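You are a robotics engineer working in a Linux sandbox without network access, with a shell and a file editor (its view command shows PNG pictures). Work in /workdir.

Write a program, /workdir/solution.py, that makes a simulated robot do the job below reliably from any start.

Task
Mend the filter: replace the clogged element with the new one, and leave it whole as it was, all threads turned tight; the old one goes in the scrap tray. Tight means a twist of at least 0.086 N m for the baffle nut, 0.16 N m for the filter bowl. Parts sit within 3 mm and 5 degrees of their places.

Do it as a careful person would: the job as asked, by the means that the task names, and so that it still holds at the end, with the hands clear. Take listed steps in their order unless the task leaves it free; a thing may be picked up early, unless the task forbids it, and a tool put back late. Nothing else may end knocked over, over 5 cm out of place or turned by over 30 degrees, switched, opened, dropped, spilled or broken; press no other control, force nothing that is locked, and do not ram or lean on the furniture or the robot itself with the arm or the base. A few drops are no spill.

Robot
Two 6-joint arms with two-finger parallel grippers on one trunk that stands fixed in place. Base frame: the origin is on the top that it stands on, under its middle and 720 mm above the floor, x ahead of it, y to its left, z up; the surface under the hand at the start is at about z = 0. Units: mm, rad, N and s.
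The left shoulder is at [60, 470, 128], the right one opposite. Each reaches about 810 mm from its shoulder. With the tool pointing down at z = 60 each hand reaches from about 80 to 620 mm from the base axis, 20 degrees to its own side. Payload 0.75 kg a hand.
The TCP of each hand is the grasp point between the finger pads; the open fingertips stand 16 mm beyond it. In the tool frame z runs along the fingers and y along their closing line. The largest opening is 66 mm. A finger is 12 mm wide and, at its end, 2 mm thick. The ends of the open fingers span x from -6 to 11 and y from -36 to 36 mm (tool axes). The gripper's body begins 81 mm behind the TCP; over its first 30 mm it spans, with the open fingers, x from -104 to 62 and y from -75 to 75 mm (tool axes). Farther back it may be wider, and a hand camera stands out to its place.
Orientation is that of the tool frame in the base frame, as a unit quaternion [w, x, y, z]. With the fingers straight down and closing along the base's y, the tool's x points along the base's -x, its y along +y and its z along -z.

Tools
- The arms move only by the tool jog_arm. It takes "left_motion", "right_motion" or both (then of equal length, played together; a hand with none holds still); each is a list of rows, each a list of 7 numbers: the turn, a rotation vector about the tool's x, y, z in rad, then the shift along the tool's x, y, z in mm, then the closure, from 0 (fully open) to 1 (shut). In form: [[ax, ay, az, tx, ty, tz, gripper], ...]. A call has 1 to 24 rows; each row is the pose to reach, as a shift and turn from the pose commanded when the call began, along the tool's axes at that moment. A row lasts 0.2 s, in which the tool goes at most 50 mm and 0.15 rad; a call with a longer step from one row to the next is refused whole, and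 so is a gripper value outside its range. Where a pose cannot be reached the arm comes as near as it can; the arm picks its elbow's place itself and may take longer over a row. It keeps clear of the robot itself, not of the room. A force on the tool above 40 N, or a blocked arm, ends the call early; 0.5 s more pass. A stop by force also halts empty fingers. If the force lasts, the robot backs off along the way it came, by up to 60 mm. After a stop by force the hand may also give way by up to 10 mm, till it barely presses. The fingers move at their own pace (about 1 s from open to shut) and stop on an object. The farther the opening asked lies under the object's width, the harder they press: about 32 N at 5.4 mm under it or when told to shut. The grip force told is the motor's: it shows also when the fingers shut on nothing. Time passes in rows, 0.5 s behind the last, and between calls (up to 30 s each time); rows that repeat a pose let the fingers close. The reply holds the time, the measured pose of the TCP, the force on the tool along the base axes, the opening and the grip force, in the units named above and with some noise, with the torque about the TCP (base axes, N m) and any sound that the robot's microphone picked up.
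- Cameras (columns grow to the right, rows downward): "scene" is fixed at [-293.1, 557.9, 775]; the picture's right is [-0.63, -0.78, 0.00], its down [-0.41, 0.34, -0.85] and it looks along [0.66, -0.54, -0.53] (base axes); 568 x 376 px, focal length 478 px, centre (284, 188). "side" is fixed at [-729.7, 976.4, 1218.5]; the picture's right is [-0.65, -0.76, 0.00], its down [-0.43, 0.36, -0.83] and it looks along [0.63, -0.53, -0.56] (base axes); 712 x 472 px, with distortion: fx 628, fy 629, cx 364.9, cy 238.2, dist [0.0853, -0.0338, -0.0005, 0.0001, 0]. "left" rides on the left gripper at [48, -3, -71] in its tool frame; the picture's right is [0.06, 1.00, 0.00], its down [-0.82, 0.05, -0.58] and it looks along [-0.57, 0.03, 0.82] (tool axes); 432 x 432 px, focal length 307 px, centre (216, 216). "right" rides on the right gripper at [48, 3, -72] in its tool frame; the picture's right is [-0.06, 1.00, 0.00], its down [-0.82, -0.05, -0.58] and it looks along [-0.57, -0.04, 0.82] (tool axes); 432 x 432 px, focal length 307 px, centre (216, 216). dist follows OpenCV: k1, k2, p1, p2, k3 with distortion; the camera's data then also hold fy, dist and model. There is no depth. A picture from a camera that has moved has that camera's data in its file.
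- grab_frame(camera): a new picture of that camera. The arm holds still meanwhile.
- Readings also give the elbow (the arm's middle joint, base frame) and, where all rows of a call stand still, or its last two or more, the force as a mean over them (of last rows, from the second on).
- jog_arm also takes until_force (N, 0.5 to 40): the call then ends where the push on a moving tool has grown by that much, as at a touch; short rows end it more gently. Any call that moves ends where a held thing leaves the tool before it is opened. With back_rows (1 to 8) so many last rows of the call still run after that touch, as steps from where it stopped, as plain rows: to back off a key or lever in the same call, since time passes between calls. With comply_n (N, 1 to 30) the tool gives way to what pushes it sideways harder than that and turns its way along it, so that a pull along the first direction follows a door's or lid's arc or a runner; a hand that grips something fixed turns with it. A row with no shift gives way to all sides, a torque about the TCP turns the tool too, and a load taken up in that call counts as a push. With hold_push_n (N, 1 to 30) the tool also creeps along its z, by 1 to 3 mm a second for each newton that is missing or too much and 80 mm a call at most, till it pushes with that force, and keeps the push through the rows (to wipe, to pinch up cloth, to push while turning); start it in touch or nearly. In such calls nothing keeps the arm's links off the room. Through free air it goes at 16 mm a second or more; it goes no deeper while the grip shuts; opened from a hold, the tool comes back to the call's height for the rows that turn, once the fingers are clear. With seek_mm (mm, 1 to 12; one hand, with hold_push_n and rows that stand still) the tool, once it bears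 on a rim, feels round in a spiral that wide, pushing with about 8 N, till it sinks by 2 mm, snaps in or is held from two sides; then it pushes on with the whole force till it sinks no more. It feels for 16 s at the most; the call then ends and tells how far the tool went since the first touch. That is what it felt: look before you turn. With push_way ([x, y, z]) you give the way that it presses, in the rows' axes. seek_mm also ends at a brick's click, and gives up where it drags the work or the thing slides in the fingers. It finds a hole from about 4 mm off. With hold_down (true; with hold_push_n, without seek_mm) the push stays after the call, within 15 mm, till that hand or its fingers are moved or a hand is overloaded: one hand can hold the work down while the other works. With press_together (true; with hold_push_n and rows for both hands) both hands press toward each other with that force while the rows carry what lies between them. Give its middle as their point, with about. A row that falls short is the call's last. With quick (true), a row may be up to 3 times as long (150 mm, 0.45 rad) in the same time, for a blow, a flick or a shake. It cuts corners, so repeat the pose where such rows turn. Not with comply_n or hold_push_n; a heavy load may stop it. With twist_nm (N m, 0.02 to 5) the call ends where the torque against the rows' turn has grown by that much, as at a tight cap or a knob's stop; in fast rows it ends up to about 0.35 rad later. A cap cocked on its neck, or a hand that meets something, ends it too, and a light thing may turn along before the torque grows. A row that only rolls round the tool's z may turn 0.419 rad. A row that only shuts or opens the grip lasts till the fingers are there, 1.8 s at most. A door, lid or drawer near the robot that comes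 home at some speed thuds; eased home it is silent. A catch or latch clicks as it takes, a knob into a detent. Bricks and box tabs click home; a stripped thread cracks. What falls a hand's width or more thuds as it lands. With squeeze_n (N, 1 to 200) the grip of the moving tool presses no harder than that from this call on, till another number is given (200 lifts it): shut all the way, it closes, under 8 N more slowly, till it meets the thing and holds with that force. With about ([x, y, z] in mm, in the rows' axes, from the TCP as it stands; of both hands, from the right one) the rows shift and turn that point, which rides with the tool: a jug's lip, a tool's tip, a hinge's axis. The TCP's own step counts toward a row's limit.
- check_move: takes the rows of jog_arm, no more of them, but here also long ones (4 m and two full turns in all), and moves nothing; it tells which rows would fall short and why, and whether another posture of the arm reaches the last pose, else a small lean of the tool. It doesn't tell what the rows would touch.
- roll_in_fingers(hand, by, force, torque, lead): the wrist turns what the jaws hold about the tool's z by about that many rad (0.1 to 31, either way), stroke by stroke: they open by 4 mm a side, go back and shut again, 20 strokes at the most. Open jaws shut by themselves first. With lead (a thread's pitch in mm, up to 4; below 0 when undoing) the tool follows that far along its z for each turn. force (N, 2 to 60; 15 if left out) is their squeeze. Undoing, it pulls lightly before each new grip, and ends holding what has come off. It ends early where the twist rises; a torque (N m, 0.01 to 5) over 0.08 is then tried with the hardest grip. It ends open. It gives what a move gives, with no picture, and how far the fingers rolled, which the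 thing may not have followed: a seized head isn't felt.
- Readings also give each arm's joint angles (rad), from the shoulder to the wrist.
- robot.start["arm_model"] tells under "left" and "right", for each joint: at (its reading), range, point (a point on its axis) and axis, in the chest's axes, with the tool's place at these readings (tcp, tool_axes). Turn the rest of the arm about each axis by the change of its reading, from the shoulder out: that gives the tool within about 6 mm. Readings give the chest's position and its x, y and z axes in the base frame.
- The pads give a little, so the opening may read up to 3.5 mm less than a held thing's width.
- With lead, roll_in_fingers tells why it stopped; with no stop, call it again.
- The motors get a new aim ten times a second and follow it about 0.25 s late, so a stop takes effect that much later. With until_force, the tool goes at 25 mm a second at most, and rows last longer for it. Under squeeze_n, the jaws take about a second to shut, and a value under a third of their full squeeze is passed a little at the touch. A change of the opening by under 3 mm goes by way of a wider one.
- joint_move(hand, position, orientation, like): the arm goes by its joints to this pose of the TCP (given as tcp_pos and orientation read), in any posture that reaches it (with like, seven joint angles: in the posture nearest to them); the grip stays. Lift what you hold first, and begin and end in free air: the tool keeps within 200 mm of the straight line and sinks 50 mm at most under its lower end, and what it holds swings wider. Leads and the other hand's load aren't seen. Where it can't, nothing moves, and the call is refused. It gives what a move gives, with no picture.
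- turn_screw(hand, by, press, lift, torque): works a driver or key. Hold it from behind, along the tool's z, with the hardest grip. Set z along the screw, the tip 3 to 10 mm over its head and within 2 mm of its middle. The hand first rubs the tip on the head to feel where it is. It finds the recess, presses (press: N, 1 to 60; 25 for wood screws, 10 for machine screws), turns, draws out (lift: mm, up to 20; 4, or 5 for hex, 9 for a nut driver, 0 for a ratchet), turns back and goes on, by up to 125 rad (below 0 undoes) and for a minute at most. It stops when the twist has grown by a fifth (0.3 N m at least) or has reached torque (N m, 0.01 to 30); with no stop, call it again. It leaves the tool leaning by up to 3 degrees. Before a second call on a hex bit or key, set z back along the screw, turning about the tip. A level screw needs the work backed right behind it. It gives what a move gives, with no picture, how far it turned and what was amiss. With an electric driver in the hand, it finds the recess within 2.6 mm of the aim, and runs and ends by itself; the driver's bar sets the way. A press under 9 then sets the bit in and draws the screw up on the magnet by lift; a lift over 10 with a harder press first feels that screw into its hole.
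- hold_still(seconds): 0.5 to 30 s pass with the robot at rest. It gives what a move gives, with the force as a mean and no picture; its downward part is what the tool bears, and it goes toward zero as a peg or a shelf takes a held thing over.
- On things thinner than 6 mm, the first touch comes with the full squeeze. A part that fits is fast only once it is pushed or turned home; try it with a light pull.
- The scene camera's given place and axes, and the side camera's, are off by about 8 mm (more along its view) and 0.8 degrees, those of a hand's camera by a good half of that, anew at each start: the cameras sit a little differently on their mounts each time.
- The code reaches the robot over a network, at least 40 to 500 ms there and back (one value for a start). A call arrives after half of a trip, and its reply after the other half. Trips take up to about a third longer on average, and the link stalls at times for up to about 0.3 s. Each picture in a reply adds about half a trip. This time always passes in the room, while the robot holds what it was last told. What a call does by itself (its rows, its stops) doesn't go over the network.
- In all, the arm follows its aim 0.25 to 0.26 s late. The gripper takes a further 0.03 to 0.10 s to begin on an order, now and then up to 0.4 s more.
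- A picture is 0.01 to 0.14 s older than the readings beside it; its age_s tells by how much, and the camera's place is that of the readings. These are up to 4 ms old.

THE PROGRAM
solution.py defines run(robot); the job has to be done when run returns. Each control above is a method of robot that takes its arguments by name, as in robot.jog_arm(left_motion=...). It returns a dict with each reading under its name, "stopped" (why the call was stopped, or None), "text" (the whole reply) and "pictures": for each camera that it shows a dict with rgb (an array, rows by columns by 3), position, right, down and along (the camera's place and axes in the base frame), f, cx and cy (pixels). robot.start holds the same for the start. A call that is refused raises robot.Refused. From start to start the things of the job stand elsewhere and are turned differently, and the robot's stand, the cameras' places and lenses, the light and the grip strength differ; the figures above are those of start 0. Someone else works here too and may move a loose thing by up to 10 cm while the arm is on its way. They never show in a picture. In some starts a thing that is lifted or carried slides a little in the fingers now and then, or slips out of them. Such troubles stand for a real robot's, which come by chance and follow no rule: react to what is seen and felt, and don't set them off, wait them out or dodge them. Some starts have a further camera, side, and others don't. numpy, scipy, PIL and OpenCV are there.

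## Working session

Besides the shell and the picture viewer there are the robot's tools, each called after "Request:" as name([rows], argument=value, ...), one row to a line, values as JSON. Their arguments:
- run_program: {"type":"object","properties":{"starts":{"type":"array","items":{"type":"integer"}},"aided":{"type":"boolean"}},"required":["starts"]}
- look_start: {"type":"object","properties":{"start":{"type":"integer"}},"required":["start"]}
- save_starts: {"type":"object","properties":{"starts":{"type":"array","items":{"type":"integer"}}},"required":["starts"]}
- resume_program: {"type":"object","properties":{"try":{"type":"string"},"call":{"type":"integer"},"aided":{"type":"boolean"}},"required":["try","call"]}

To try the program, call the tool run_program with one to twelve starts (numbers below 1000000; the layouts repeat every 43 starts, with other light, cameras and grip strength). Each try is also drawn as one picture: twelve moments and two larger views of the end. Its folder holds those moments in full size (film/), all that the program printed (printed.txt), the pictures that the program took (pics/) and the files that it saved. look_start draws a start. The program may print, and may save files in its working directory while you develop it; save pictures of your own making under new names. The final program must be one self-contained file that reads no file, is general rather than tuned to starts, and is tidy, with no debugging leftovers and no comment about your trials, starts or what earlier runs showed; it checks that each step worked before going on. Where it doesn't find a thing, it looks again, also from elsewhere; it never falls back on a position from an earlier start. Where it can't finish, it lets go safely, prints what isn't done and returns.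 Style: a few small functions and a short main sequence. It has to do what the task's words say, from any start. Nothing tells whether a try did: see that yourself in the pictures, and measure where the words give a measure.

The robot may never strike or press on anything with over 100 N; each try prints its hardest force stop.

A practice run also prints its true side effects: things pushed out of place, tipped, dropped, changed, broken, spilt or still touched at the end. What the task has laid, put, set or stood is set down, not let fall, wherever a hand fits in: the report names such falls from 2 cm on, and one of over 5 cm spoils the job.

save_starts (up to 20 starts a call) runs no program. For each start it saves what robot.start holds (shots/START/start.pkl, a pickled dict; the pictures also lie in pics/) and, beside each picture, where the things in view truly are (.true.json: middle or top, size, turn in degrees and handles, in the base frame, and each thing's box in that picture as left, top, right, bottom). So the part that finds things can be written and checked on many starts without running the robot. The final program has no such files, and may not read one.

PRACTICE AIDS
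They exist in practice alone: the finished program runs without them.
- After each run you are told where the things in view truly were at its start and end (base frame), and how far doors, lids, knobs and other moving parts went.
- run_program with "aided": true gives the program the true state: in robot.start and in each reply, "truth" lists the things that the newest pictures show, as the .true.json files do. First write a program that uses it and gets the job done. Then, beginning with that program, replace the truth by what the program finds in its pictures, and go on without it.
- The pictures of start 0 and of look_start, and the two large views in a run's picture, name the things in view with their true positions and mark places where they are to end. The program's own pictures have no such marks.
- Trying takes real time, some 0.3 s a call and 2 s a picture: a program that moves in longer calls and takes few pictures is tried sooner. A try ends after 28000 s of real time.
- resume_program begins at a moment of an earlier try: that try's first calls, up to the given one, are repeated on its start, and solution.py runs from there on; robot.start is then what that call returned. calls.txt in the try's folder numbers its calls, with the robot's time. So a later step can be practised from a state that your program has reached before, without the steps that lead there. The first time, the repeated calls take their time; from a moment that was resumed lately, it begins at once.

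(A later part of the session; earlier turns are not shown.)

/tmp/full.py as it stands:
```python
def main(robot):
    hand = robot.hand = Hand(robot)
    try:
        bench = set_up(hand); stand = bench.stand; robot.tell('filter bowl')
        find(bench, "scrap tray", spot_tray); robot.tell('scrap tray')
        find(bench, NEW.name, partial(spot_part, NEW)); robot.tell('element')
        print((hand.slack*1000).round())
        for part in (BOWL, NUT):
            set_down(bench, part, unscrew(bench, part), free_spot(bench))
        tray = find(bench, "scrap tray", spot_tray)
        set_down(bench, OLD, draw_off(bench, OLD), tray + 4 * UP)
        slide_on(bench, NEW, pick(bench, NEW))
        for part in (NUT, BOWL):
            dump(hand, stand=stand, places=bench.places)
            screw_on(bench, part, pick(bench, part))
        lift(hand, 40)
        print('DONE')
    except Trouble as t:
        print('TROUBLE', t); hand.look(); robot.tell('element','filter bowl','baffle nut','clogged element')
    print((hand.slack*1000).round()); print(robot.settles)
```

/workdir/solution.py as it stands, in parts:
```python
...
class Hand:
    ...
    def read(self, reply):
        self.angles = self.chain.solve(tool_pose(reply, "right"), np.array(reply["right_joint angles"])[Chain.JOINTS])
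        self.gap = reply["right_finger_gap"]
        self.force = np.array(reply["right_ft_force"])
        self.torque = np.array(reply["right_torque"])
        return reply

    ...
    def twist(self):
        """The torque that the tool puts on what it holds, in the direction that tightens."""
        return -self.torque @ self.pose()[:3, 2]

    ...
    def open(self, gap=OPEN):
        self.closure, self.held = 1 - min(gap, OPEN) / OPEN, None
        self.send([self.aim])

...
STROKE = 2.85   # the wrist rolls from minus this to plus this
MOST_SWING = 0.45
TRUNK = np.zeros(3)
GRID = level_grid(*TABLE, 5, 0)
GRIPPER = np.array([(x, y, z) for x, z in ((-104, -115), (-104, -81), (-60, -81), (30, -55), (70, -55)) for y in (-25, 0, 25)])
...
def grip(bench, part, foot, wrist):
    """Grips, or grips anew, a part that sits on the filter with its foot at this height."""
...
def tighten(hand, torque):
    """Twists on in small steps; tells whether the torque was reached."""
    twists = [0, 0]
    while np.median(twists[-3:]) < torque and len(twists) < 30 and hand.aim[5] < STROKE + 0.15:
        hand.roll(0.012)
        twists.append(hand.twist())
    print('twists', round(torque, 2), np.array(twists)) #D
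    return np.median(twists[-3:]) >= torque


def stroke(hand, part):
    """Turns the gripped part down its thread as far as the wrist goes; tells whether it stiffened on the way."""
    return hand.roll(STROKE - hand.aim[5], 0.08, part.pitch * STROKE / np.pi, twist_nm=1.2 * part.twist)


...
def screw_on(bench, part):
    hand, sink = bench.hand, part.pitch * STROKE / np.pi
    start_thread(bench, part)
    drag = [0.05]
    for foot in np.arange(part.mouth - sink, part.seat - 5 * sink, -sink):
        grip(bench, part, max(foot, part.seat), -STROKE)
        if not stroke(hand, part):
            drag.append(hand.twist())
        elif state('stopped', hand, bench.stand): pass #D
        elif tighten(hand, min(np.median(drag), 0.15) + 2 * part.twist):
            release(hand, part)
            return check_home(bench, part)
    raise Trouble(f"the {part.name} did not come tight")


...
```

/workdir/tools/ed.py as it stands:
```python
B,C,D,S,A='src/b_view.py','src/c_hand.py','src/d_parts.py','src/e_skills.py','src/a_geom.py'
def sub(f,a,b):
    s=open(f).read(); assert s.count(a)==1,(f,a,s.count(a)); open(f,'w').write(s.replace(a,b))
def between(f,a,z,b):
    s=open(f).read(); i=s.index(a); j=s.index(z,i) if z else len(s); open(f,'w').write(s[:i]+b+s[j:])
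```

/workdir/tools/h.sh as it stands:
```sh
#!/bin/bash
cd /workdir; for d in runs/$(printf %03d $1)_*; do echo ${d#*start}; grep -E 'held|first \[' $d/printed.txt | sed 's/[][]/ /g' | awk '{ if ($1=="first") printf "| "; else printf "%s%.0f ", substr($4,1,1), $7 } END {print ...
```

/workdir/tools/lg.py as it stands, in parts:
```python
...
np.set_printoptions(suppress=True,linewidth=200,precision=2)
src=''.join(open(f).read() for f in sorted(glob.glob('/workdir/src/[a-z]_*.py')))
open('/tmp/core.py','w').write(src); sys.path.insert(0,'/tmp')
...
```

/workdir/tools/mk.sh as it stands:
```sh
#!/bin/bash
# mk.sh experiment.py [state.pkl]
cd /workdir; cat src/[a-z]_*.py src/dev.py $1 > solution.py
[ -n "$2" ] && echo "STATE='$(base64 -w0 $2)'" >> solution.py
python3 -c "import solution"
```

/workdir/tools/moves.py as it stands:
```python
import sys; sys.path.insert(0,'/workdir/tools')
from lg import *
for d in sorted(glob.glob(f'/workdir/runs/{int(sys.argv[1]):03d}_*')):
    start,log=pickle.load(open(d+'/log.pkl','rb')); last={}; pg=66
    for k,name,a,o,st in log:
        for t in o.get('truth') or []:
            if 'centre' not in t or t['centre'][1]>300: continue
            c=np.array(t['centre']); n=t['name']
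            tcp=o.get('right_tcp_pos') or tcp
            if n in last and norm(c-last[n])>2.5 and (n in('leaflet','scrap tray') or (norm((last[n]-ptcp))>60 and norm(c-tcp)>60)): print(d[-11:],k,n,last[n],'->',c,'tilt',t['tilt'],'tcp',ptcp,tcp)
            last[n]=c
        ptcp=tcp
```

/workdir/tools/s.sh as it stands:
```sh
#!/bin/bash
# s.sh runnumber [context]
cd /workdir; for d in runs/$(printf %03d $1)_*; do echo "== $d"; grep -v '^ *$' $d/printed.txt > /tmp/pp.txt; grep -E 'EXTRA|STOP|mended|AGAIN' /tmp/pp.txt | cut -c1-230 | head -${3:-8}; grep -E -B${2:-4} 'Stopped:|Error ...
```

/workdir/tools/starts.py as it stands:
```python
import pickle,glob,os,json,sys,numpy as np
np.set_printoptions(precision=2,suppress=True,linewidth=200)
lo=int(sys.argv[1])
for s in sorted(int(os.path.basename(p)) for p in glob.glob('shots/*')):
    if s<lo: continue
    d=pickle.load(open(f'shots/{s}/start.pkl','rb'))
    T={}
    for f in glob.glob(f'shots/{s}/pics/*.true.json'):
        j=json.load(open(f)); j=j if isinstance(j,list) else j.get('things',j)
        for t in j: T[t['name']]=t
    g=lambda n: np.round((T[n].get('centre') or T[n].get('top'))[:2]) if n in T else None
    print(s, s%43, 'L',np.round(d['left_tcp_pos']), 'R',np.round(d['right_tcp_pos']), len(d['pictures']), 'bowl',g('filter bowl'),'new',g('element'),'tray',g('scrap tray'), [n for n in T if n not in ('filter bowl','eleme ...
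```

Request:
run_program(starts=[44,45,46,47,48,49,50,51,52,53,54,67], aided=true)

```text
start 44: the program ran to its end; ended at 1015 s after 449 calls; force stops 0; side effects: none; picture: runs/038_start44/film.png
truly, at the start (base frame, mm): element middle [317.0, 53.0, 20.0], turned -35.0 degrees; baffle nut middle [283.0, -70.0, 102.0], turned -90.0 degrees; filter bowl middle [283.0, -70.0, 89.0], turned -90.0 degrees; clogged element middle [283.0, -70.0, 74.0], turned -90.0 degrees; scrap tray top [364.0, -209.0, 4.0], turned -81.0 degrees; scrap tray middle [364.0, -209.0, 10.0], turned -81.0 degrees; aluminium sleeve middle [283.0, 320.0, 21.0], turned -90.0 degrees; leaflet middle [572.0, -166.0, 133.0], turned -85.0 degrees; moulded carrier middle [428.0, 320.0, 24.0], turned -90.0 degrees
truly, at the end (base frame, mm): element middle [284.0, -70.0, 74.0], turned -3.0 degrees; baffle nut middle [283.0, -70.0, 102.0], turned -9.0 degrees; filter bowl middle [283.0, -70.0, 89.0], turned 168.0 degrees; clogged element middle [368.0, -210.0, 24.0], turned -93.0 degrees; scrap tray top [364.0, -208.0, 4.0], turned -81.0 degrees; finished rotor middle [318.0, 490.0, 95.0], turned -90.0 degrees; scrap tray middle [364.0, -208.0, 10.0], turned -81.0 degrees; leaflet middle [572.0, -166.0, 133.0], turned -85.0 degrees; steel hub middle [458.0, 571.0, 28.0], turned -90.0 degrees; aluminium sleeve middle [283.0, 320.0, 21.0], turned -90.0 degrees; moulded carrier middle [428.0, 320.0, 24.0], turned -90.0 degrees; leaflet middle [631.0, 530.0, 133.0], turned -90.0 degrees; yellow tray middle [308.0, 680.0, 10.0], turned -90.0 degrees

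start 45: the program ran to its end; ended at 829 s after 472 calls; force stops 0; side effects: none; picture: runs/038_start45/film.png
truly, at the start (base frame, mm): element middle [297.0, 61.0, 20.0], turned -74.0 degrees; baffle nut middle [283.0, -70.0, 102.0], turned -90.0 degrees; filter bowl middle [283.0, -70.0, 89.0], turned -90.0 degrees; clogged element middle [283.0, -70.0, 74.0], turned -90.0 degrees; scrap tray top [274.0, -204.0, 4.0], turned -2.0 degrees; scrap tray middle [274.0, -204.0, 10.0], turned -2.0 degrees; leaflet middle [532.0, 14.0, 133.0], turned -78.0 degrees; aluminium sleeve middle [283.0, 320.0, 21.0], turned -90.0 degrees; moulded carrier middle [428.0, 320.0, 24.0], turned -90.0 degrees
truly, at the end (base frame, mm): element middle [283.0, -70.0, 74.0], turned -52.0 degrees; baffle nut middle [283.0, -70.0, 102.0], turned 24.0 degrees; filter bowl middle [283.0, -70.0, 89.0], turned 169.0 degrees; clogged element middle [280.0, -201.0, 24.0], turned -100.0 degrees; scrap tray top [274.0, -204.0, 4.0], turned -2.0 degrees; finished rotor middle [318.0, 490.0, 95.0], turned -90.0 degrees; scrap tray middle [274.0, -204.0, 10.0], turned -2.0 degrees; leaflet middle [532.0, 14.0, 133.0], turned -78.0 degrees; steel hub middle [458.0, 571.0, 28.0], turned -90.0 degrees; aluminium sleeve middle [283.0, 320.0, 21.0], turned -90.0 degrees; moulded carrier middle [428.0, 320.0, 24.0], turned -90.0 degrees; leaflet middle [631.0, 530.0, 133.0], turned -90.0 degrees; yellow tray middle [308.0, 680.0, 10.0], turned -90.0 degrees

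start 46: the program ran to its end; ended at 815 s after 459 calls; force stops 0; side effects: none; picture: runs/038_start46/film.png
truly, at the start (base frame, mm): element middle [198.0, 29.0, 20.0], turned -146.0 degrees; baffle nut middle [283.0, -70.0, 102.0], turned -90.0 degrees; filter bowl middle [283.0, -70.0, 89.0], turned -90.0 degrees; clogged element middle [283.0, -70.0, 74.0], turned -90.0 degrees; scrap tray top [280.0, -283.0, 4.0], turned -160.0 degrees; finished rotor middle [318.0, 490.0, 95.0], turned -90.0 degrees; scrap tray middle [280.0, -283.0, 10.0], turned -160.0 degrees; aluminium sleeve middle [283.0, 320.0, 21.0], turned -90.0 degrees; steel hub middle [458.0, 571.0, 28.0], turned -90.0 degrees; moulded carrier middle [428.0, 320.0, 24.0], turned -90.0 degrees; yellow tray middle [308.0, 680.0, 10.0], turned -90.0 degrees; leaflet middle [536.0, -24.0, 133.0], turned -101.0 degrees; leaflet middle [631.0, 530.0, 133.0], turned -90.0 degrees
truly, at the end (base frame, mm): element middle [284.0, -69.0, 74.0], turned -161.0 degrees; baffle nut middle [283.0, -70.0, 102.0], turned 24.0 degrees; filter bowl middle [283.0, -70.0, 89.0], turned 174.0 degrees; clogged element middle [282.0, -281.0, 24.0], turned -111.0 degrees; scrap tray top [280.0, -283.0, 4.0], turned -160.0 degrees; finished rotor middle [318.0, 490.0, 95.0], turned -90.0 degrees; leaflet middle [536.0, -24.0, 133.0], turned -101.0 degrees; scrap tray middle [280.0, -283.0, 10.0], turned -160.0 degrees; aluminium sleeve middle [283.0, 320.0, 21.0], turned -90.0 degrees; steel hub middle [458.0, 571.0, 28.0], turned -90.0 degrees; moulded carrier middle [428.0, 320.0, 24.0], turned -90.0 degrees; yellow tray middle [308.0, 680.0, 10.0], turned -90.0 degrees; leaflet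 middle [631.0, 530.0, 133.0], turned -90.0 degrees

start 47: the program ran to its end; ended at 818 s after 472 calls; force stops 0; side effects: none; picture: runs/038_start47/film.png
truly, at the start (base frame, mm): element middle [153.0, -99.0, 20.0], turned 122.0 degrees; baffle nut middle [233.0, -20.0, 102.0], turned -90.0 degrees; filter bowl middle [233.0, -20.0, 89.0], turned -90.0 degrees; clogged element middle [233.0, -20.0, 74.0], turned -90.0 degrees; scrap tray top [278.0, -290.0, 4.0], turned -90.0 degrees; finished rotor middle [268.0, 540.0, 95.0], turned -90.0 degrees; aluminium sleeve middle [233.0, 370.0, 21.0], turned -90.0 degrees; moulded carrier middle [378.0, 370.0, 24.0], turned -90.0 degrees; steel hub middle [408.0, 621.0, 28.0], turned -90.0 degrees; scrap tray middle [278.0, -290.0, 10.0], turned -90.0 degrees; leaflet middle [582.0, 580.0, 133.0], turned -90.0 degrees; yellow tray middle [258.0, 730.0, 10.0], turned -90.0 degrees
truly, at the end (base frame, mm): element middle [233.0, -20.0, 74.0], turned 116.0 degrees; baffle nut middle [233.0, -20.0, 102.0], turned 10.0 degrees; filter bowl middle [233.0, -20.0, 89.0], turned 172.0 degrees; clogged element middle [282.0, -287.0, 24.0], turned -122.0 degrees; scrap tray top [278.0, -290.0, 4.0], turned -90.0 degrees; finished rotor middle [268.0, 540.0, 95.0], turned -90.0 degrees; leaflet middle [509.0, -137.0, 133.0], turned -97.0 degrees; aluminium sleeve middle [233.0, 370.0, 21.0], turned -90.0 degrees; moulded carrier middle [378.0, 370.0, 24.0], turned -90.0 degrees; scrap tray middle [278.0, -290.0, 10.0], turned -90.0 degrees; steel hub middle [408.0, 621.0, 28.0], turned -90.0 degrees; leaflet middle [582.0, 580.0, 133.0], turned -90.0 degrees; yellow tray middle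 [258.0, 730.0, 10.0], turned -90.0 degrees

start 48: the program ran to its end; ended at 837 s after 466 calls; force stops 0; side effects: none; picture: runs/038_start48/film.png
truly, at the start (base frame, mm): element middle [320.0, -147.0, 20.0], turned -79.0 degrees; baffle nut middle [233.0, -20.0, 102.0], turned -90.0 degrees; filter bowl middle [233.0, -20.0, 89.0], turned -90.0 degrees; clogged element middle [233.0, -20.0, 74.0], turned -90.0 degrees; scrap tray top [158.0, -169.0, 4.0], turned -169.0 degrees; finished rotor middle [268.0, 540.0, 95.0], turned -90.0 degrees; aluminium sleeve middle [233.0, 370.0, 21.0], turned -90.0 degrees; moulded carrier middle [378.0, 370.0, 24.0], turned -90.0 degrees; steel hub middle [408.0, 621.0, 28.0], turned -90.0 degrees; leaflet middle [582.0, 580.0, 133.0], turned -90.0 degrees; yellow tray middle [258.0, 730.0, 10.0], turned -90.0 degrees
truly, at the end (base frame, mm): element middle [234.0, -20.0, 74.0], turned -61.0 degrees; baffle nut middle [233.0, -20.0, 102.0], turned 20.0 degrees; filter bowl middle [233.0, -20.0, 89.0], turned 168.0 degrees; clogged element middle [163.0, -168.0, 24.0], turned -88.0 degrees; scrap tray top [158.0, -169.0, 4.0], turned -169.0 degrees; finished rotor middle [268.0, 540.0, 95.0], turned -90.0 degrees; scrap tray middle [158.0, -169.0, 10.0], turned -169.0 degrees; aluminium sleeve middle [233.0, 370.0, 21.0], turned -90.0 degrees; leaflet middle [526.0, -142.0, 133.0], turned -93.0 degrees; moulded carrier middle [378.0, 370.0, 24.0], turned -90.0 degrees; steel hub middle [408.0, 621.0, 28.0], turned -90.0 degrees; leaflet middle [582.0, 580.0, 133.0], turned -90.0 degrees; yellow tray middle [258.0, 730.0, 10.0], turned -90.0 degrees

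start 49: the program ran to its end; ended at 880 s after 485 calls; force stops 0; side effects: none; picture: runs/038_start49/film.png
truly, at the start (base frame, mm): element middle [161.0, -214.0, 20.0], turned -16.0 degrees; baffle nut middle [233.0, -20.0, 102.0], turned -90.0 degrees; filter bowl middle [233.0, -20.0, 89.0], turned -90.0 degrees; clogged element middle [233.0, -20.0, 74.0], turned -90.0 degrees; scrap tray top [278.0, -290.0, 4.0], turned -90.0 degrees; finished rotor middle [268.0, 540.0, 95.0], turned -90.0 degrees; aluminium sleeve middle [233.0, 370.0, 21.0], turned -90.0 degrees; moulded carrier middle [378.0, 370.0, 24.0], turned -90.0 degrees; steel hub middle [408.0, 621.0, 28.0], turned -90.0 degrees; scrap tray middle [278.0, -290.0, 10.0], turned -90.0 degrees; leaflet middle [582.0, 580.0, 133.0], turned -90.0 degrees; yellow tray middle [258.0, 730.0, 10.0], turned -90.0 degrees; leaflet middle [529.0, -170.0, 133.0], turned -94.0 degrees
truly, at the end (base frame, mm): element middle [233.0, -20.0, 74.0], turned -23.0 degrees; baffle nut middle [233.0, -20.0, 102.0], turned 1.0 degrees; filter bowl middle [233.0, -20.0, 89.0], turned 163.0 degrees; clogged element middle [284.0, -291.0, 24.0], turned -121.0 degrees; scrap tray top [278.0, -290.0, 4.0], turned -90.0 degrees; finished rotor middle [268.0, 540.0, 95.0], turned -90.0 degrees; aluminium sleeve middle [233.0, 370.0, 21.0], turned -90.0 degrees; moulded carrier middle [378.0, 370.0, 24.0], turned -90.0 degrees; scrap tray middle [278.0, -290.0, 10.0], turned -90.0 degrees; steel hub middle [408.0, 621.0, 28.0], turned -90.0 degrees; leaflet middle [529.0, -170.0, 133.0], turned -94.0 degrees; leaflet middle [582.0, 580.0, 133.0], turned -90.0 degrees; yellow tray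 middle [258.0, 730.0, 10.0], turned -90.0 degrees

start 50: the program ran to its end; ended at 931 s after 475 calls; force stops 0; side effects: none; picture: runs/038_start50/film.png
truly, at the start (base frame, mm): element middle [131.0, -90.0, 20.0], turned -60.0 degrees; baffle nut middle [233.0, -70.0, 102.0], turned -90.0 degrees; filter bowl middle [233.0, -70.0, 89.0], turned -90.0 degrees; clogged element middle [233.0, -70.0, 74.0], turned -90.0 degrees; scrap tray top [274.0, -218.0, 4.0], turned 179.0 degrees; finished rotor middle [268.0, 490.0, 95.0], turned -90.0 degrees; steel hub middle [408.0, 571.0, 28.0], turned -90.0 degrees; aluminium sleeve middle [233.0, 320.0, 21.0], turned -90.0 degrees; moulded carrier middle [378.0, 320.0, 24.0], turned -90.0 degrees; leaflet middle [582.0, 530.0, 133.0], turned -90.0 degrees; yellow tray middle [258.0, 680.0, 10.0], turned -90.0 degrees; scrap tray middle [274.0, -218.0, 10.0], turned 179.0 degrees; leaflet middle [504.0, -194.0, 133.0], turned -99.0 degrees
truly, at the end (base frame, mm): element middle [234.0, -70.0, 74.0], turned 168.0 degrees; baffle nut middle [233.0, -70.0, 102.0], turned 22.0 degrees; filter bowl middle [233.0, -70.0, 89.0], turned 170.0 degrees; clogged element middle [279.0, -213.0, 24.0], turned -108.0 degrees; scrap tray top [274.0, -218.0, 4.0], turned 179.0 degrees; finished rotor middle [268.0, 490.0, 95.0], turned -90.0 degrees; scrap tray middle [274.0, -218.0, 10.0], turned 179.0 degrees; leaflet middle [504.0, -194.0, 133.0], turned -99.0 degrees; steel hub middle [408.0, 571.0, 28.0], turned -90.0 degrees; aluminium sleeve middle [233.0, 320.0, 21.0], turned -90.0 degrees; moulded carrier middle [378.0, 320.0, 24.0], turned -90.0 degrees; leaflet middle [582.0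, 530.0, 133.0], turned -90.0 degrees; yellow tray middle [258.0, 680.0, 10.0], turned -90.0 degrees

start 51: the program ran to its end; ended at 861 s after 475 calls; force stops 0; side effects: none; picture: runs/038_start51/film.png
truly, at the start (base frame, mm): element middle [242.0, -160.0, 20.0], turned -125.0 degrees; baffle nut middle [283.0, -20.0, 102.0], turned -90.0 degrees; filter bowl middle [283.0, -20.0, 89.0], turned -90.0 degrees; clogged element middle [283.0, -20.0, 74.0], turned -90.0 degrees; scrap tray top [328.0, -290.0, 4.0], turned -90.0 degrees; finished rotor middle [318.0, 540.0, 95.0], turned -90.0 degrees; scrap tray middle [328.0, -290.0, 10.0], turned -90.0 degrees; aluminium sleeve middle [283.0, 370.0, 21.0], turned -90.0 degrees; moulded carrier middle [428.0, 370.0, 24.0], turned -90.0 degrees; steel hub middle [458.0, 621.0, 28.0], turned -90.0 degrees; yellow tray middle [308.0, 730.0, 10.0], turned -90.0 degrees; leaflet middle [576.0, -122.0, 133.0], turned -106.0 degrees; leaflet middle [632.0, 580.0, 133.0], turned -90.0 degrees
truly, at the end (base frame, mm): element middle [283.0, -19.0, 74.0], turned -121.0 degrees; baffle nut middle [283.0, -20.0, 102.0], turned 18.0 degrees; filter bowl middle [283.0, -20.0, 89.0], turned 174.0 degrees; clogged element middle [333.0, -289.0, 24.0], turned -103.0 degrees; scrap tray top [328.0, -290.0, 4.0], turned -90.0 degrees; finished rotor middle [318.0, 540.0, 95.0], turned -90.0 degrees; aluminium sleeve middle [283.0, 370.0, 21.0], turned -90.0 degrees; leaflet middle [576.0, -122.0, 133.0], turned -106.0 degrees; scrap tray middle [328.0, -290.0, 10.0], turned -90.0 degrees; moulded carrier middle [428.0, 370.0, 24.0], turned -90.0 degrees; steel hub middle [458.0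, 621.0, 28.0], turned -90.0 degrees; yellow tray middle [308.0, 730.0, 10.0], turned -90.0 degrees; leaflet middle [632.0, 580.0, 133.0], turned -90.0 degrees

start 52: the program ran to its end; ended at 921 s after 442 calls; force stops 0; side effects: none; picture: runs/038_start52/film.png
truly, at the start (base frame, mm): element middle [356.0, -187.0, 20.0], turned -143.0 degrees; baffle nut middle [283.0, -70.0, 102.0], turned -90.0 degrees; filter bowl middle [283.0, -70.0, 89.0], turned -90.0 degrees; clogged element middle [283.0, -70.0, 74.0], turned -90.0 degrees; scrap tray top [185.0, -234.0, 4.0], turned -159.0 degrees; finished rotor middle [318.0, 490.0, 95.0], turned -90.0 degrees; steel hub middle [458.0, 571.0, 28.0], turned -90.0 degrees; moulded carrier middle [428.0, 320.0, 24.0], turned -90.0 degrees; leaflet middle [632.0, 530.0, 133.0], turned -90.0 degrees; aluminium sleeve middle [283.0, 320.0, 21.0], turned -90.0 degrees; scrap tray middle [185.0, -234.0, 10.0], turned -159.0 degrees; yellow tray middle [308.0, 680.0, 10.0], turned -90.0 degrees; leaflet middle [623.0, -52.0, 133.0], turned -93.0 degrees
truly, at the end (base frame, mm): element middle [283.0, -70.0, 74.0], turned -126.0 degrees; baffle nut middle [283.0, -70.0, 102.0], turned 18.0 degrees; filter bowl middle [283.0, -70.0, 89.0], turned 167.0 degrees; clogged element middle [187.0, -230.0, 24.0], turned -89.0 degrees; scrap tray top [185.0, -234.0, 4.0], turned -159.0 degrees; finished rotor middle [318.0, 490.0, 95.0], turned -90.0 degrees; steel hub middle [458.0, 571.0, 28.0], turned -90.0 degrees; scrap tray middle [185.0, -234.0, 10.0], turned -159.0 degrees; moulded carrier middle [428.0, 320.0, 24.0], turned -90.0 degrees; leaflet middle [632.0, 530.0, 133.0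], turned -90.0 degrees; aluminium sleeve middle [283.0, 320.0, 21.0], turned -90.0 degrees; leaflet middle [623.0, -52.0, 133.0], turned -93.0 degrees; yellow tray middle [308.0, 680.0, 10.0], turned -90.0 degrees

start 53: the program ran to its end; ended at 925 s after 482 calls; force stops 0; side effects: none; picture: runs/038_start53/film.png
truly, at the start (base frame, mm): element middle [123.0, -147.0, 20.0], turned -176.0 degrees; baffle nut middle [233.0, -70.0, 102.0], turned -90.0 degrees; filter bowl middle [233.0, -70.0, 89.0], turned -90.0 degrees; clogged element middle [233.0, -70.0, 74.0], turned -90.0 degrees; scrap tray top [296.0, -238.0, 4.0], turned 76.0 degrees; finished rotor middle [268.0, 490.0, 95.0], turned -90.0 degrees; steel hub middle [408.0, 571.0, 28.0], turned -90.0 degrees; aluminium sleeve middle [233.0, 320.0, 21.0], turned -90.0 degrees; moulded carrier middle [378.0, 320.0, 24.0], turned -90.0 degrees; leaflet middle [582.0, 530.0, 133.0], turned -90.0 degrees; yellow tray middle [258.0, 680.0, 10.0], turned -90.0 degrees; scrap tray middle [296.0, -238.0, 10.0], turned 76.0 degrees
truly, at the end (base frame, mm): element middle [233.0, -70.0, 74.0], turned 172.0 degrees; baffle nut middle [233.0, -70.0, 102.0], turned 25.0 degrees; filter bowl middle [233.0, -70.0, 89.0], turned -176.0 degrees; clogged element middle [300.0, -234.0, 24.0], turned -112.0 degrees; scrap tray top [296.0, -238.0, 4.0], turned 76.0 degrees; finished rotor middle [268.0, 490.0, 95.0], turned -90.0 degrees; scrap tray middle [296.0, -238.0, 10.0], turned 76.0 degrees; steel hub middle [408.0, 571.0, 28.0], turned -90.0 degrees; aluminium sleeve middle [233.0, 320.0, 21.0], turned -90.0 degrees; moulded carrier middle [378.0, 320.0, 24.0],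 turned -90.0 degrees; leaflet middle [582.0, 530.0, 133.0], turned -90.0 degrees; leaflet middle [589.0, 11.0, 133.0], turned -91.0 degrees; yellow tray middle [258.0, 680.0, 10.0], turned -90.0 degrees

start 54: the program ran to its end; ended at 808 s after 474 calls; force stops 0; side effects: none; picture: runs/038_start54/film.png
truly, at the start (base frame, mm): element middle [376.0, -181.0, 20.0], turned -51.0 degrees; baffle nut middle [283.0, -70.0, 102.0], turned -90.0 degrees; filter bowl middle [283.0, -70.0, 89.0], turned -90.0 degrees; clogged element middle [283.0, -70.0, 74.0], turned -90.0 degrees; scrap tray top [328.0, -340.0, 4.0], turned -90.0 degrees; finished rotor middle [318.0, 490.0, 95.0], turned -90.0 degrees; aluminium sleeve middle [283.0, 320.0, 21.0], turned -90.0 degrees; steel hub middle [458.0, 571.0, 28.0], turned -90.0 degrees; moulded carrier middle [428.0, 320.0, 24.0], turned -90.0 degrees; scrap tray middle [328.0, -340.0, 10.0], turned -90.0 degrees; yellow tray middle [308.0, 680.0, 10.0], turned -90.0 degrees; leaflet middle [631.0, 530.0, 133.0], turned -90.0 degrees
truly, at the end (base frame, mm): element middle [284.0, -70.0, 74.0], turned -68.0 degrees; baffle nut middle [283.0, -70.0, 102.0], turned 22.0 degrees; filter bowl middle [283.0, -70.0, 89.0], turned 168.0 degrees; clogged element middle [332.0, -341.0, 24.0], turned -126.0 degrees; scrap tray top [329.0, -340.0, 4.0], turned -90.0 degrees; finished rotor middle [318.0, 490.0, 95.0], turned -90.0 degrees; leaflet middle [545.0, -3.0, 133.0], turned -84.0 degrees; scrap tray middle [329.0, -340.0, 10.0], turned -90.0 degrees; aluminium sleeve middle [283.0, 320.0, 21.0], turned -90.0 degrees; steel hub middle [458.0, 571.0, 28.0], turned -90.0 degrees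; moulded carrier middle [428.0, 320.0, 24.0], turned -90.0 degrees; yellow tray middle [308.0, 680.0, 10.0], turned -90.0 degrees; leaflet middle [631.0, 530.0, 133.0], turned -90.0 degrees

start 67: the program ran to its end; ended at 916 s after 473 calls; force stops 0; side effects: none; picture: runs/038_start67/film.png
truly, at the start (base frame, mm): element middle [320.0, -56.0, 20.0], turned 66.0 degrees; baffle nut middle [233.0, -20.0, 102.0], turned -90.0 degrees; filter bowl middle [233.0, -20.0, 89.0], turned -90.0 degrees; clogged element middle [233.0, -20.0, 74.0], turned -90.0 degrees; scrap tray top [278.0, -290.0, 4.0], turned -90.0 degrees; leaflet middle [563.0, -40.0, 133.0], turned -88.0 degrees; scrap tray middle [278.0, -290.0, 10.0], turned -90.0 degrees; aluminium sleeve middle [233.0, 370.0, 21.0], turned -90.0 degrees; moulded carrier middle [378.0, 370.0, 24.0], turned -90.0 degrees
truly, at the end (base frame, mm): element middle [233.0, -19.0, 74.0], turned 8.0 degrees; baffle nut middle [233.0, -20.0, 102.0], turned 9.0 degrees; filter bowl middle [233.0, -20.0, 89.0], turned 169.0 degrees; clogged element middle [283.0, -287.0, 24.0], turned -121.0 degrees; scrap tray top [278.0, -290.0, 4.0], turned -90.0 degrees; finished rotor middle [268.0, 540.0, 95.0], turned -90.0 degrees; moulded carrier middle [378.0, 370.0, 24.0], turned -90.0 degrees; steel hub middle [408.0, 621.0, 28.0], turned -90.0 degrees; aluminium sleeve middle [233.0, 370.0, 21.0], turned -90.0 degrees; scrap tray middle [278.0, -290.0, 10.0], turned -90.0 degrees; leaflet middle [563.0, -40.0, 133.0], turned -88.0 degrees; leaflet middle [582.0, 580.0, 133.0], turned -90.0 degrees; yellow tray middle [258.0, 730.0, 10.0], turned -90.0 degrees
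```

```bash
cd /workdir; tools/s.sh 38; tools/h.sh 38; grep -H twists runs/038*/printed.txt | cut -c10-200; python3 tools/moves.py 38
```

```text
== runs/038_start44
The filter is mended.
== runs/038_start45
The filter is mended.
== runs/038_start46
The filter is mended.
== runs/038_start47
The filter is mended.
== runs/038_start48
The filter is mended.
== runs/038_start49
The filter is mended.
== runs/038_start50
The filter is mended.
== runs/038_start51
The filter is mended.
== runs/038_start52
The filter is mended.
== runs/038_start53
The filter is mended.
== runs/038_start54
The filter is mended.
== runs/038_start67
The filter is mended.
44	b50 b50 b53 n22 n22 n22 e24 e24 e24 | e22 e22 e22 | n23 n23 n23 | b53 b54 b54 
45	b48 b48 b48 n21 n20 n20 e23 e23 e22 | e22 e22 e22 | n22 n22 n22 | b49 b49 b49 
46	b50 b50 b50 n21 n20 n20 e25 e25 e24 | e24 e24 e24 | n23 n23 n23 | b49 b49 b49 
47	b49 b49 b49 n21 n21 n21 e25 e26 e26 | e23 e23 e23 | n23 n23 n23 | b51 b51 b51 
48	b49 b49 b48 n22 n21 n21 e24 e24 e23 | e24 e24 e23 | n23 n23 n24 | b50 b50 b50 
49	b49 b49 b49 n21 n21 n21 e23 e23 e23 | e24 e24 e24 | n23 n23 n23 | b61 b61 b62 
50	b49 b49 b48 n21 n21 n21 e22 e22 e22 | e23 e23 e23 | n23 n22 n23 | b50 b50 b50 
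51	b48 b48 b48 n22 n22 n22 e24 e24 e24 | e24 e24 e23 e23 e23 e23 | n23 n23 n23 | b49 b49 b50 
52	b49 b49 b48 n21 n21 n21 e25 e24 e24 | e24 e24 e24 | n22 n22 n22 | b50 b50 b50 
53	b49 b49 b48 n21 n21 n20 e24 e23 e23 | e23 e23 e24 | n22 n22 n22 | b50 b50 b50 
54	b49 b49 b49 n24 n23 n23 e23 e23 e23 | e25 e25 e25 | n24 n23 n24 | b49 b49 b49 
67	b49 b49 b48 n23 n23 n23 e24 e24 e23 | e23 e23 e23 | n23 n23 n23 | b50 b51 b51 
start44/printed.txt:twists 0.22 [ 0.    0.   -0.08  0.    0.18  0.25  0.43]
start44/printed.txt:twists 0.37 [ 0.    0.   -0.09  0.04  0.1   0.29  0.36  0.37  0.34  0.39  0.33  0.38]
start45/printed.txt:twists 0.21 [0.   0.   0.   0.12 0.23 0.23]
start45/printed.txt:twists 0.39 [ 0.    0.   -0.22  0.01  0.08  0.25  0.34  0.36  0.37  0.4   0.32  0.4 ]
start46/printed.txt:twists 0.21 [0.   0.   0.03 0.09 0.17 0.17 0.25 0.21]
start46/printed.txt:twists 0.36 [ 0.    0.   -0.1   0.06  0.29  0.3   0.3   0.37  0.3   0.37]
start47/printed.txt:twists 0.21 [ 0.    0.   -0.09  0.04  0.18  0.23  0.3 ]
start47/printed.txt:twists 0.39 [ 0.    0.   -0.12  0.14  0.24  0.33  0.35  0.37  0.36  0.35  0.38  0.37  0.38  0.37  0.39  0.32  0.41]
start48/printed.txt:twists 0.23 [ 0.    0.   -0.12  0.09  0.22  0.2   0.31  0.33]
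start48/printed.txt:twists 0.39 [ 0.    0.   -0.06 -0.06  0.25  0.25  0.26  0.24  0.33  0.34  0.38  0.42  0.34  0.28  0.33  0.3   0.34  0.34  0.41  0.33  0.31  0.32  0.33  0.33  0.54  0.56]
start49/printed.txt:twists 0.23 [ 0.    0.   -0.13 -0.04  0.25  0.25]
start49/printed.txt:twists 0.37 [ 0.    0.   -0.17  0.04  0.19  0.2   0.23  0.36  0.33  0.25  0.35  0.36  0.24  0.33  0.42  0.31  0.41]
start50/printed.txt:twists 0.22 [ 0.    0.   -0.02  0.13  0.25  0.24]
start50/printed.txt:twists 0.38 [ 0.    0.   -0.19 -0.08  0.05  0.32  0.34  0.28  0.29  0.34  0.32  0.32  0.34  0.32  0.36  0.3   0.38  0.41]
start51/printed.txt:twists 0.2 [0.   0.   0.03 0.23 0.22]
start51/printed.txt:twists 0.34 [ 0.    0.   -0.06  0.08  0.24  0.26  0.29  0.31  0.27  0.32  0.34  0.32  0.33  0.35  0.38]
start52/printed.txt:twists 0.22 [ 0.    0.   -0.05  0.11  0.21  0.21  0.3   0.25]
start52/printed.txt:twists 0.38 [ 0.    0.   -0.16  0.01  0.23  0.23  0.26  0.23  0.32  0.33  0.35  0.28  0.4   0.34  0.37  0.35  0.31  0.36  0.39  0.34  0.35  0.46  0.58]
start53/printed.txt:twists 0.21 [0.   0.   0.   0.16 0.23 0.19 0.22]
start53/printed.txt:twists 0.38 [ 0.    0.   -0.02  0.15  0.24  0.23  0.23  0.24  0.21  0.27  0.3   0.28  0.27  0.28  0.34  0.31  0.33  0.32  0.3   0.31  0.3   0.3   0.41  0.35  0.42]
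start54/printed.txt:twists 0.21 [0.   0.   0.02 0.14 0.19 0.22 0.19 0.17 0.27 0.22]
start54/printed.txt:twists 0.38 [ 0.    0.   -0.19 -0.06  0.19  0.28  0.26  0.34  0.29  0.36  0.34  0.38  0.31  0.38  0.42  0.34  0.37  0.31  0.37  0.37  0.45  0.58]
start67/printed.txt:twists 0.22 [0.   0.   0.01 0.08 0.32 0.31]
start67/printed.txt:twists 0.41 [ 0.    0.   -0.18 -0.03  0.22  0.3   0.3   0.34  0.32  0.35  0.36  0.39  0.34  0.34  0.39  0.34  0.34  0.35  0.38  0.37  0.33  0.47  0.61]
038_start45 291 baffle nut [ 289. -361.    8.] -> [ 336. -324.    8.] tilt 0 tcp [287.1, -359.7, 161.1] [288.8, -359.5, 51.6]
038_start53 383 filter bowl [ 289. -397.   47.] -> [ 293. -454.   47.] tilt 0 tcp [288.3, -392.6, 160.7] [289.1, -392.3, 127.6]
```

```bash
cd /workdir && python3 - <<'E'
import sys; sys.path.insert(0,'tools')
from ed import *
sub(S,'''    """Twists on in small steps; tells whether the torque was reached."""''','''    """Twists on in small steps toward a torque; gives the torque reached."""''')
sub(S,'''    return np.median(twists[-3:]) >= torque''','''    return np.median(twists[-3:])''')
sub(S,'''        grip(bench, part, max(foot, part.seat), -STROKE)
        if not stroke(hand, part):
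            drag.append(hand.twist())
''','''        grip(bench, part, max(foot, part.seat), -STROKE)
        friction = min(np.median(drag), 0.15)
        if not stroke(hand, part):
            drag.append(hand.twist())
''')
sub(S,'''        elif tighten(hand, min(np.median(drag), 0.15) + 2 * part.twist):''','''        elif tighten(hand, friction + 2 * part.twist) > friction + part.twist + TWIST_DOUBT:''')
sub(S,'''MOST_SWING = 0.45
''','''MOST_SWING = 0.45
TWIST_DOUBT = 0.06
''')
E
cat > tools/final.sh <<'E'
#!/bin/bash
cd /workdir; python3 - <<'P'
import glob,re,ast
s='\n'.join(open(f).read().rstrip('\n')+'\n' for f in sorted(glob.glob('src/[a-z]_*.py')))
s=''.join(l for l in s.splitlines(True) if not l.rstrip().endswith('#D'))
s=re.sub(r'\n{4,}','\n\n\n',s)
open('solution.py','w').write(s)
t=ast.parse(s)
names=[n.id for n in ast.walk(t) if isinstance(n,ast.Name) and isinstance(n.ctx,ast.Load)]+[n.attr for n in ast.walk(t) if isinstance(n,ast.Attribute)]
defs=[n.name for n in ast.walk(t) if isinstance(n,(ast.FunctionDef,ast.ClassDef))]+[(a.asname or a.name) for n in t.body if isinstance(n,(ast.Import,ast.ImportFrom)) for a in n.names]+[n.id for n in ast.walk(t) if isinstance(n,ast.Name) and isinstance(n.ctx,ast.Store)]
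print('unused',sorted({d for d in defs if d not in names}),'lines',s.count('\n'),'longest',max(map(len,s.split('\n'))))
import builtins
args=[a.arg for n in ast.walk(t) if isinstance(n,ast.arguments) for a in n.args+n.kwonlyargs+[x for x in (n.vararg,n.kwarg) if x]]+[n.name for n in ast.walk(t) if isinstance(n,ast.ExceptHandler)]
print('undefined',{n.id for n in ast.walk(t) if isinstance(n,ast.Name) and n.id not in defs+args and not hasattr(builtins,n.id)})
P
python3 -c "import solution"; grep -n 'print(' solution.py
E
chmod +x tools/final.sh; tools/final.sh
```

```text
unused ['_', 'run'] lines 1223 longest 131
undefined set()
1218:        print("The filter is mended.")
1220:        print(f"Stopped: {trouble}. Not done: {', '.join(step[2] for step in steps)}.")
```

Request:
run_program(starts=[101])

```text
start 101: the program ran to its end; ended at 941 s after 460 calls; force stops 0; side effects: none; picture: runs/039_start101/film.png
truly, at the start (base frame, mm): element middle [350.0, -28.0, 20.0], turned 79.0 degrees; baffle nut middle [283.0, -120.0, 102.0], turned -90.0 degrees; filter bowl middle [283.0, -120.0, 89.0], turned -90.0 degrees; clogged element middle [283.0, -120.0, 74.0], turned -90.0 degrees; scrap tray top [243.0, -282.0, 4.0], turned -110.0 degrees; finished rotor middle [318.0, 440.0, 95.0], turned -90.0 degrees; steel hub middle [458.0, 521.0, 28.0], turned -90.0 degrees; leaflet middle [632.0, 480.0, 133.0], turned -90.0 degrees; scrap tray middle [243.0, -282.0, 10.0], turned -110.0 degrees; yellow tray middle [308.0, 630.0, 10.0], turned -90.0 degrees; moulded carrier middle [428.0, 270.0, 24.0], turned -90.0 degrees; aluminium sleeve middle [283.0, 270.0, 21.0], turned -90.0 degrees; leaflet middle [585.0, -106.0, 133.0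], turned -102.0 degrees
truly, at the end (base frame, mm): element middle [284.0, -120.0, 74.0], turned 79.0 degrees; baffle nut middle [283.0, -120.0, 102.0], turned 18.0 degrees; filter bowl middle [283.0, -120.0, 89.0], turned 165.0 degrees; clogged element middle [249.0, -278.0, 24.0], turned -102.0 degrees; scrap tray top [243.0, -282.0, 4.0], turned -110.0 degrees; finished rotor middle [318.0, 440.0, 95.0], turned -90.0 degrees; scrap tray middle [243.0, -282.0, 10.0], turned -110.0 degrees; steel hub middle [458.0, 521.0, 28.0], turned -90.0 degrees; leaflet middle [632.0, 480.0, 133.0], turned -90.0 degrees; leaflet middle [585.0, -106.0, 133.0], turned -102.0 degrees; yellow tray middle [308.0, 630.0, 10.0], turned -90.0 degrees; moulded carrier middle [428.0, 270.0, 24.0], turned -90.0 degrees; aluminium sleeve middle [283.0, 270.0, 21.0], turned -90.0 degrees
The filter is mended.
```

View /workdir/runs/039_start101/film.png

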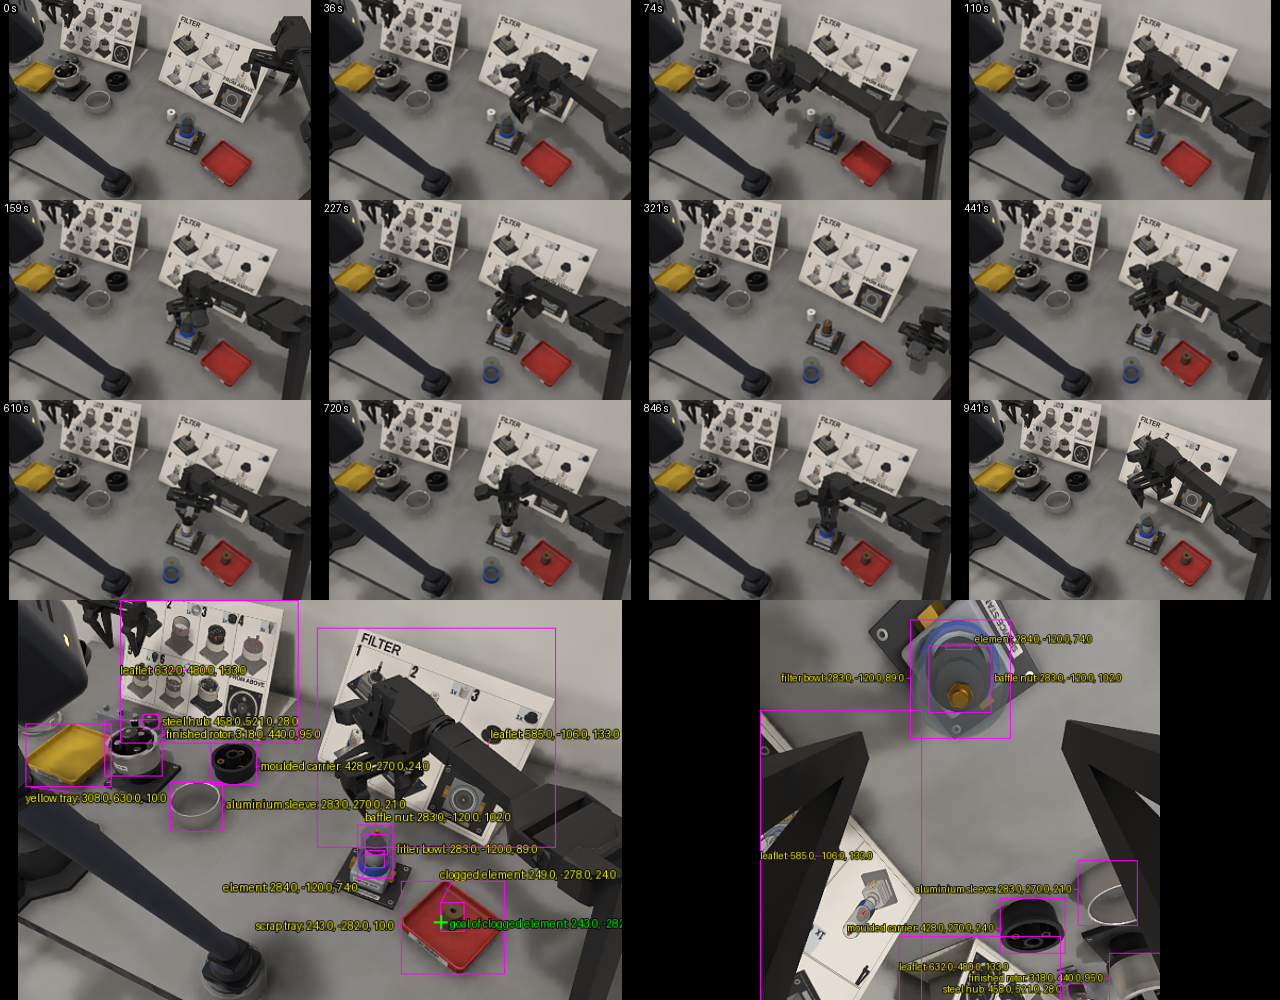

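```bash
cd /workdir && cp solution.py /tmp/solution_v1.py && cp -r src /tmp/src_039 && tools/mk.sh tools/full.py
```

```text
(no output)
```

Request:
save_starts(starts=[1000,2001,3002,4003,5004,10005,20006,30007,40008,50009,100010,200011,300012,400013,500014,600015,700016,800017,900018,999999])

```text
shots/1000: start.pkl, pics/000_scene.true.json, pics/000_right.true.json, pics/000_left.true.json, pics/000_side.true.json
shots/2001: start.pkl, pics/000_scene.true.json, pics/000_right.true.json, pics/000_left.true.json, pics/000_side.true.json
shots/3002: start.pkl, pics/000_scene.true.json, pics/000_right.true.json, pics/000_left.true.json, pics/000_side.true.json
shots/4003: start.pkl, pics/000_scene.true.json, pics/000_right.true.json, pics/000_left.true.json, pics/000_side.true.json
shots/5004: start.pkl, pics/000_scene.true.json, pics/000_right.true.json, pics/000_left.true.json, pics/000_side.true.json
shots/10005: start.pkl, pics/000_scene.true.json, pics/000_right.true.json, pics/000_left.true.json, pics/000_side.true.json
shots/20006: start.pkl, pics/000_scene.true.json, pics/000_right.true.json, pics/000_left.true.json, pics/000_side.true.json
shots/30007: start.pkl, pics/000_scene.true.json, pics/000_right.true.json, pics/000_left.true.json, pics/000_side.true.json
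shots/40008: start.pkl, pics/000_scene.true.json, pics/000_right.true.json, pics/000_left.true.json, pics/000_side.true.json
shots/50009: start.pkl, pics/000_scene.true.json, pics/000_right.true.json, pics/000_left.true.json, pics/000_side.true.json
shots/100010: start.pkl, pics/000_scene.true.json, pics/000_right.true.json, pics/000_left.true.json, pics/000_side.true.json
shots/200011: start.pkl, pics/000_scene.true.json, pics/000_right.true.json, pics/000_left.true.json, pics/000_side.true.json
shots/300012: start.pkl, pics/000_scene.true.json, pics/000_right.true.json, pics/000_left.true.json, pics/000_side.true.json
shots/400013: start.pkl, pics/000_scene.true.json, pics/000_right.true.json, pics/000_left.true.json, pics/000_side.true.json
shots/500014: start.pkl, pics/000_scene.true.json, pics/000_right.true.json, pics/000_left.true.json, pics/000_side.true.json
shots/600015: start.pkl, pics/000_scene.true.json, pics/000_right.true.json, pics/000_left.true.json, pics/000_side.true.json
shots/700016: start.pkl, pics/000_scene.true.json, pics/000_right.true.json, pics/000_left.true.json, pics/000_side.true.json
shots/800017: start.pkl, pics/000_scene.true.json, pics/000_right.true.json, pics/000_left.true.json, pics/000_side.true.json
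shots/900018: start.pkl, pics/000_scene.true.json, pics/000_right.true.json, pics/000_left.true.json, pics/000_side.true.json
shots/999999: start.pkl, pics/000_scene.true.json, pics/000_right.true.json, pics/000_left.true.json, pics/000_side.true.json
```

```bash
cd /workdir && python3 tools/starts.py 1000 | cut -c1-125
```

```text
1000 11 L [300. 471. 326.] R [ 290. -302.  357.] 4 bowl [283. -70.] new [ 376. -181.] tray [ 328. -340.] ['finished rotor', '
2001 23 L [300. 470. 326.] R [ 300. -470.  326.] 4 bowl [233. -20.] new [101. -17.] tray [ 278. -290.] ['finished rotor', 'al
3002 35 L [301. 470. 326.] R [ 300. -470.  326.] 4 bowl [233. -70.] new [ 272. -177.] tray [ 278. -340.] ['finished rotor', '
4003 4 L [301. 470. 327.] R [ 301. -470.  326.] 4 bowl [233. -20.] new [153. -99.] tray [ 278. -290.] ['finished rotor', 'alu
5004 16 L [300. 470. 326.] R [ 300. -470.  326.] 4 bowl [ 233. -120.] new [143. -84.] tray [ 144. -239.] ['finished rotor', '
10005 29 L [396. 471. 282.] R [ 326. -303.  287.] 4 bowl [283. -70.] new [388. -59.] tray [ 222. -224.] ['finished rotor', 's
20006 11 L [397. 471. 282.] R [ 399. -411.  287.] 4 bowl [283. -70.] new [ 376. -181.] tray [ 328. -340.] ['finished rotor', 
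30007 36 L [300. 470. 326.] R [ 294. -299.  316.] 4 bowl [283. -70.] new [174. -32.] tray [ 328. -340.] ['finished rotor', 'a
40008 18 L [301. 470. 326.] R [ 300. -470.  326.] 4 bowl [233. -70.] new [351. -79.] tray [ 314. -231.] ['finished rotor', 's
50009 0 L [397. 471. 281.] R [ 351. -385.  286.] 4 bowl [283. -70.] new [ 348. -191.] tray [ 328. -340.] ['finished rotor', '
100010 35 L [301. 470. 326.] R [ 300. -470.  326.] 4 bowl [233. -70.] new [ 272. -177.] tray [ 278. -340.] ['finished rotor',
200011 18 L [301. 470. 326.] R [ 300. -470.  326.] 4 bowl [233. -70.] new [351. -79.] tray [ 314. -231.] ['finished rotor', '
300012 1 L [397. 470. 280.] R [ 298. -190.  286.] 4 bowl [283. -70.] new [317.  52.] tray [ 364. -209.] ['finished rotor', 's
400013 27 L [287.  44. 284.] R [ 396. -470.  280.] 4 bowl [233. -70.] new [315.  17.] tray [ 301. -252.] ['leaflet', 'alumini
500014 10 L [301. 470. 326.] R [ 300. -470.  326.] 4 bowl [233. -70.] new [ 123. -147.] tray [ 296. -238.] ['finished rotor',
600015 36 L [397. 470. 283.] R [ 284. -382.  288.] 4 bowl [283. -70.] new [174. -32.] tray [ 328. -340.] ['finished rotor', '
700016 19 L [301. 470. 326.] R [ 300. -470.  326.] 4 bowl [233. -70.] new [ 132. -213.] tray [ 278. -340.] ['finished rotor',
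800017 2 L [286.  52. 284.] R [ 300. -188.  286.] 4 bowl [283. -70.] new [297.  61.] tray [ 274. -204.] ['leaflet', 'aluminiu
900018 28 L [397. 470. 282.] R [ 353. -402.  287.] 4 bowl [283. -70.] new [284.  42.] tray [ 328. -340.] ['finished rotor', '
999999 34 L [300. 470. 326.] R [ 256. -385.  372.] 4 bowl [283. -70.] new [ 219. -228.] tray [ 328. -340.] ['finished rotor',
```

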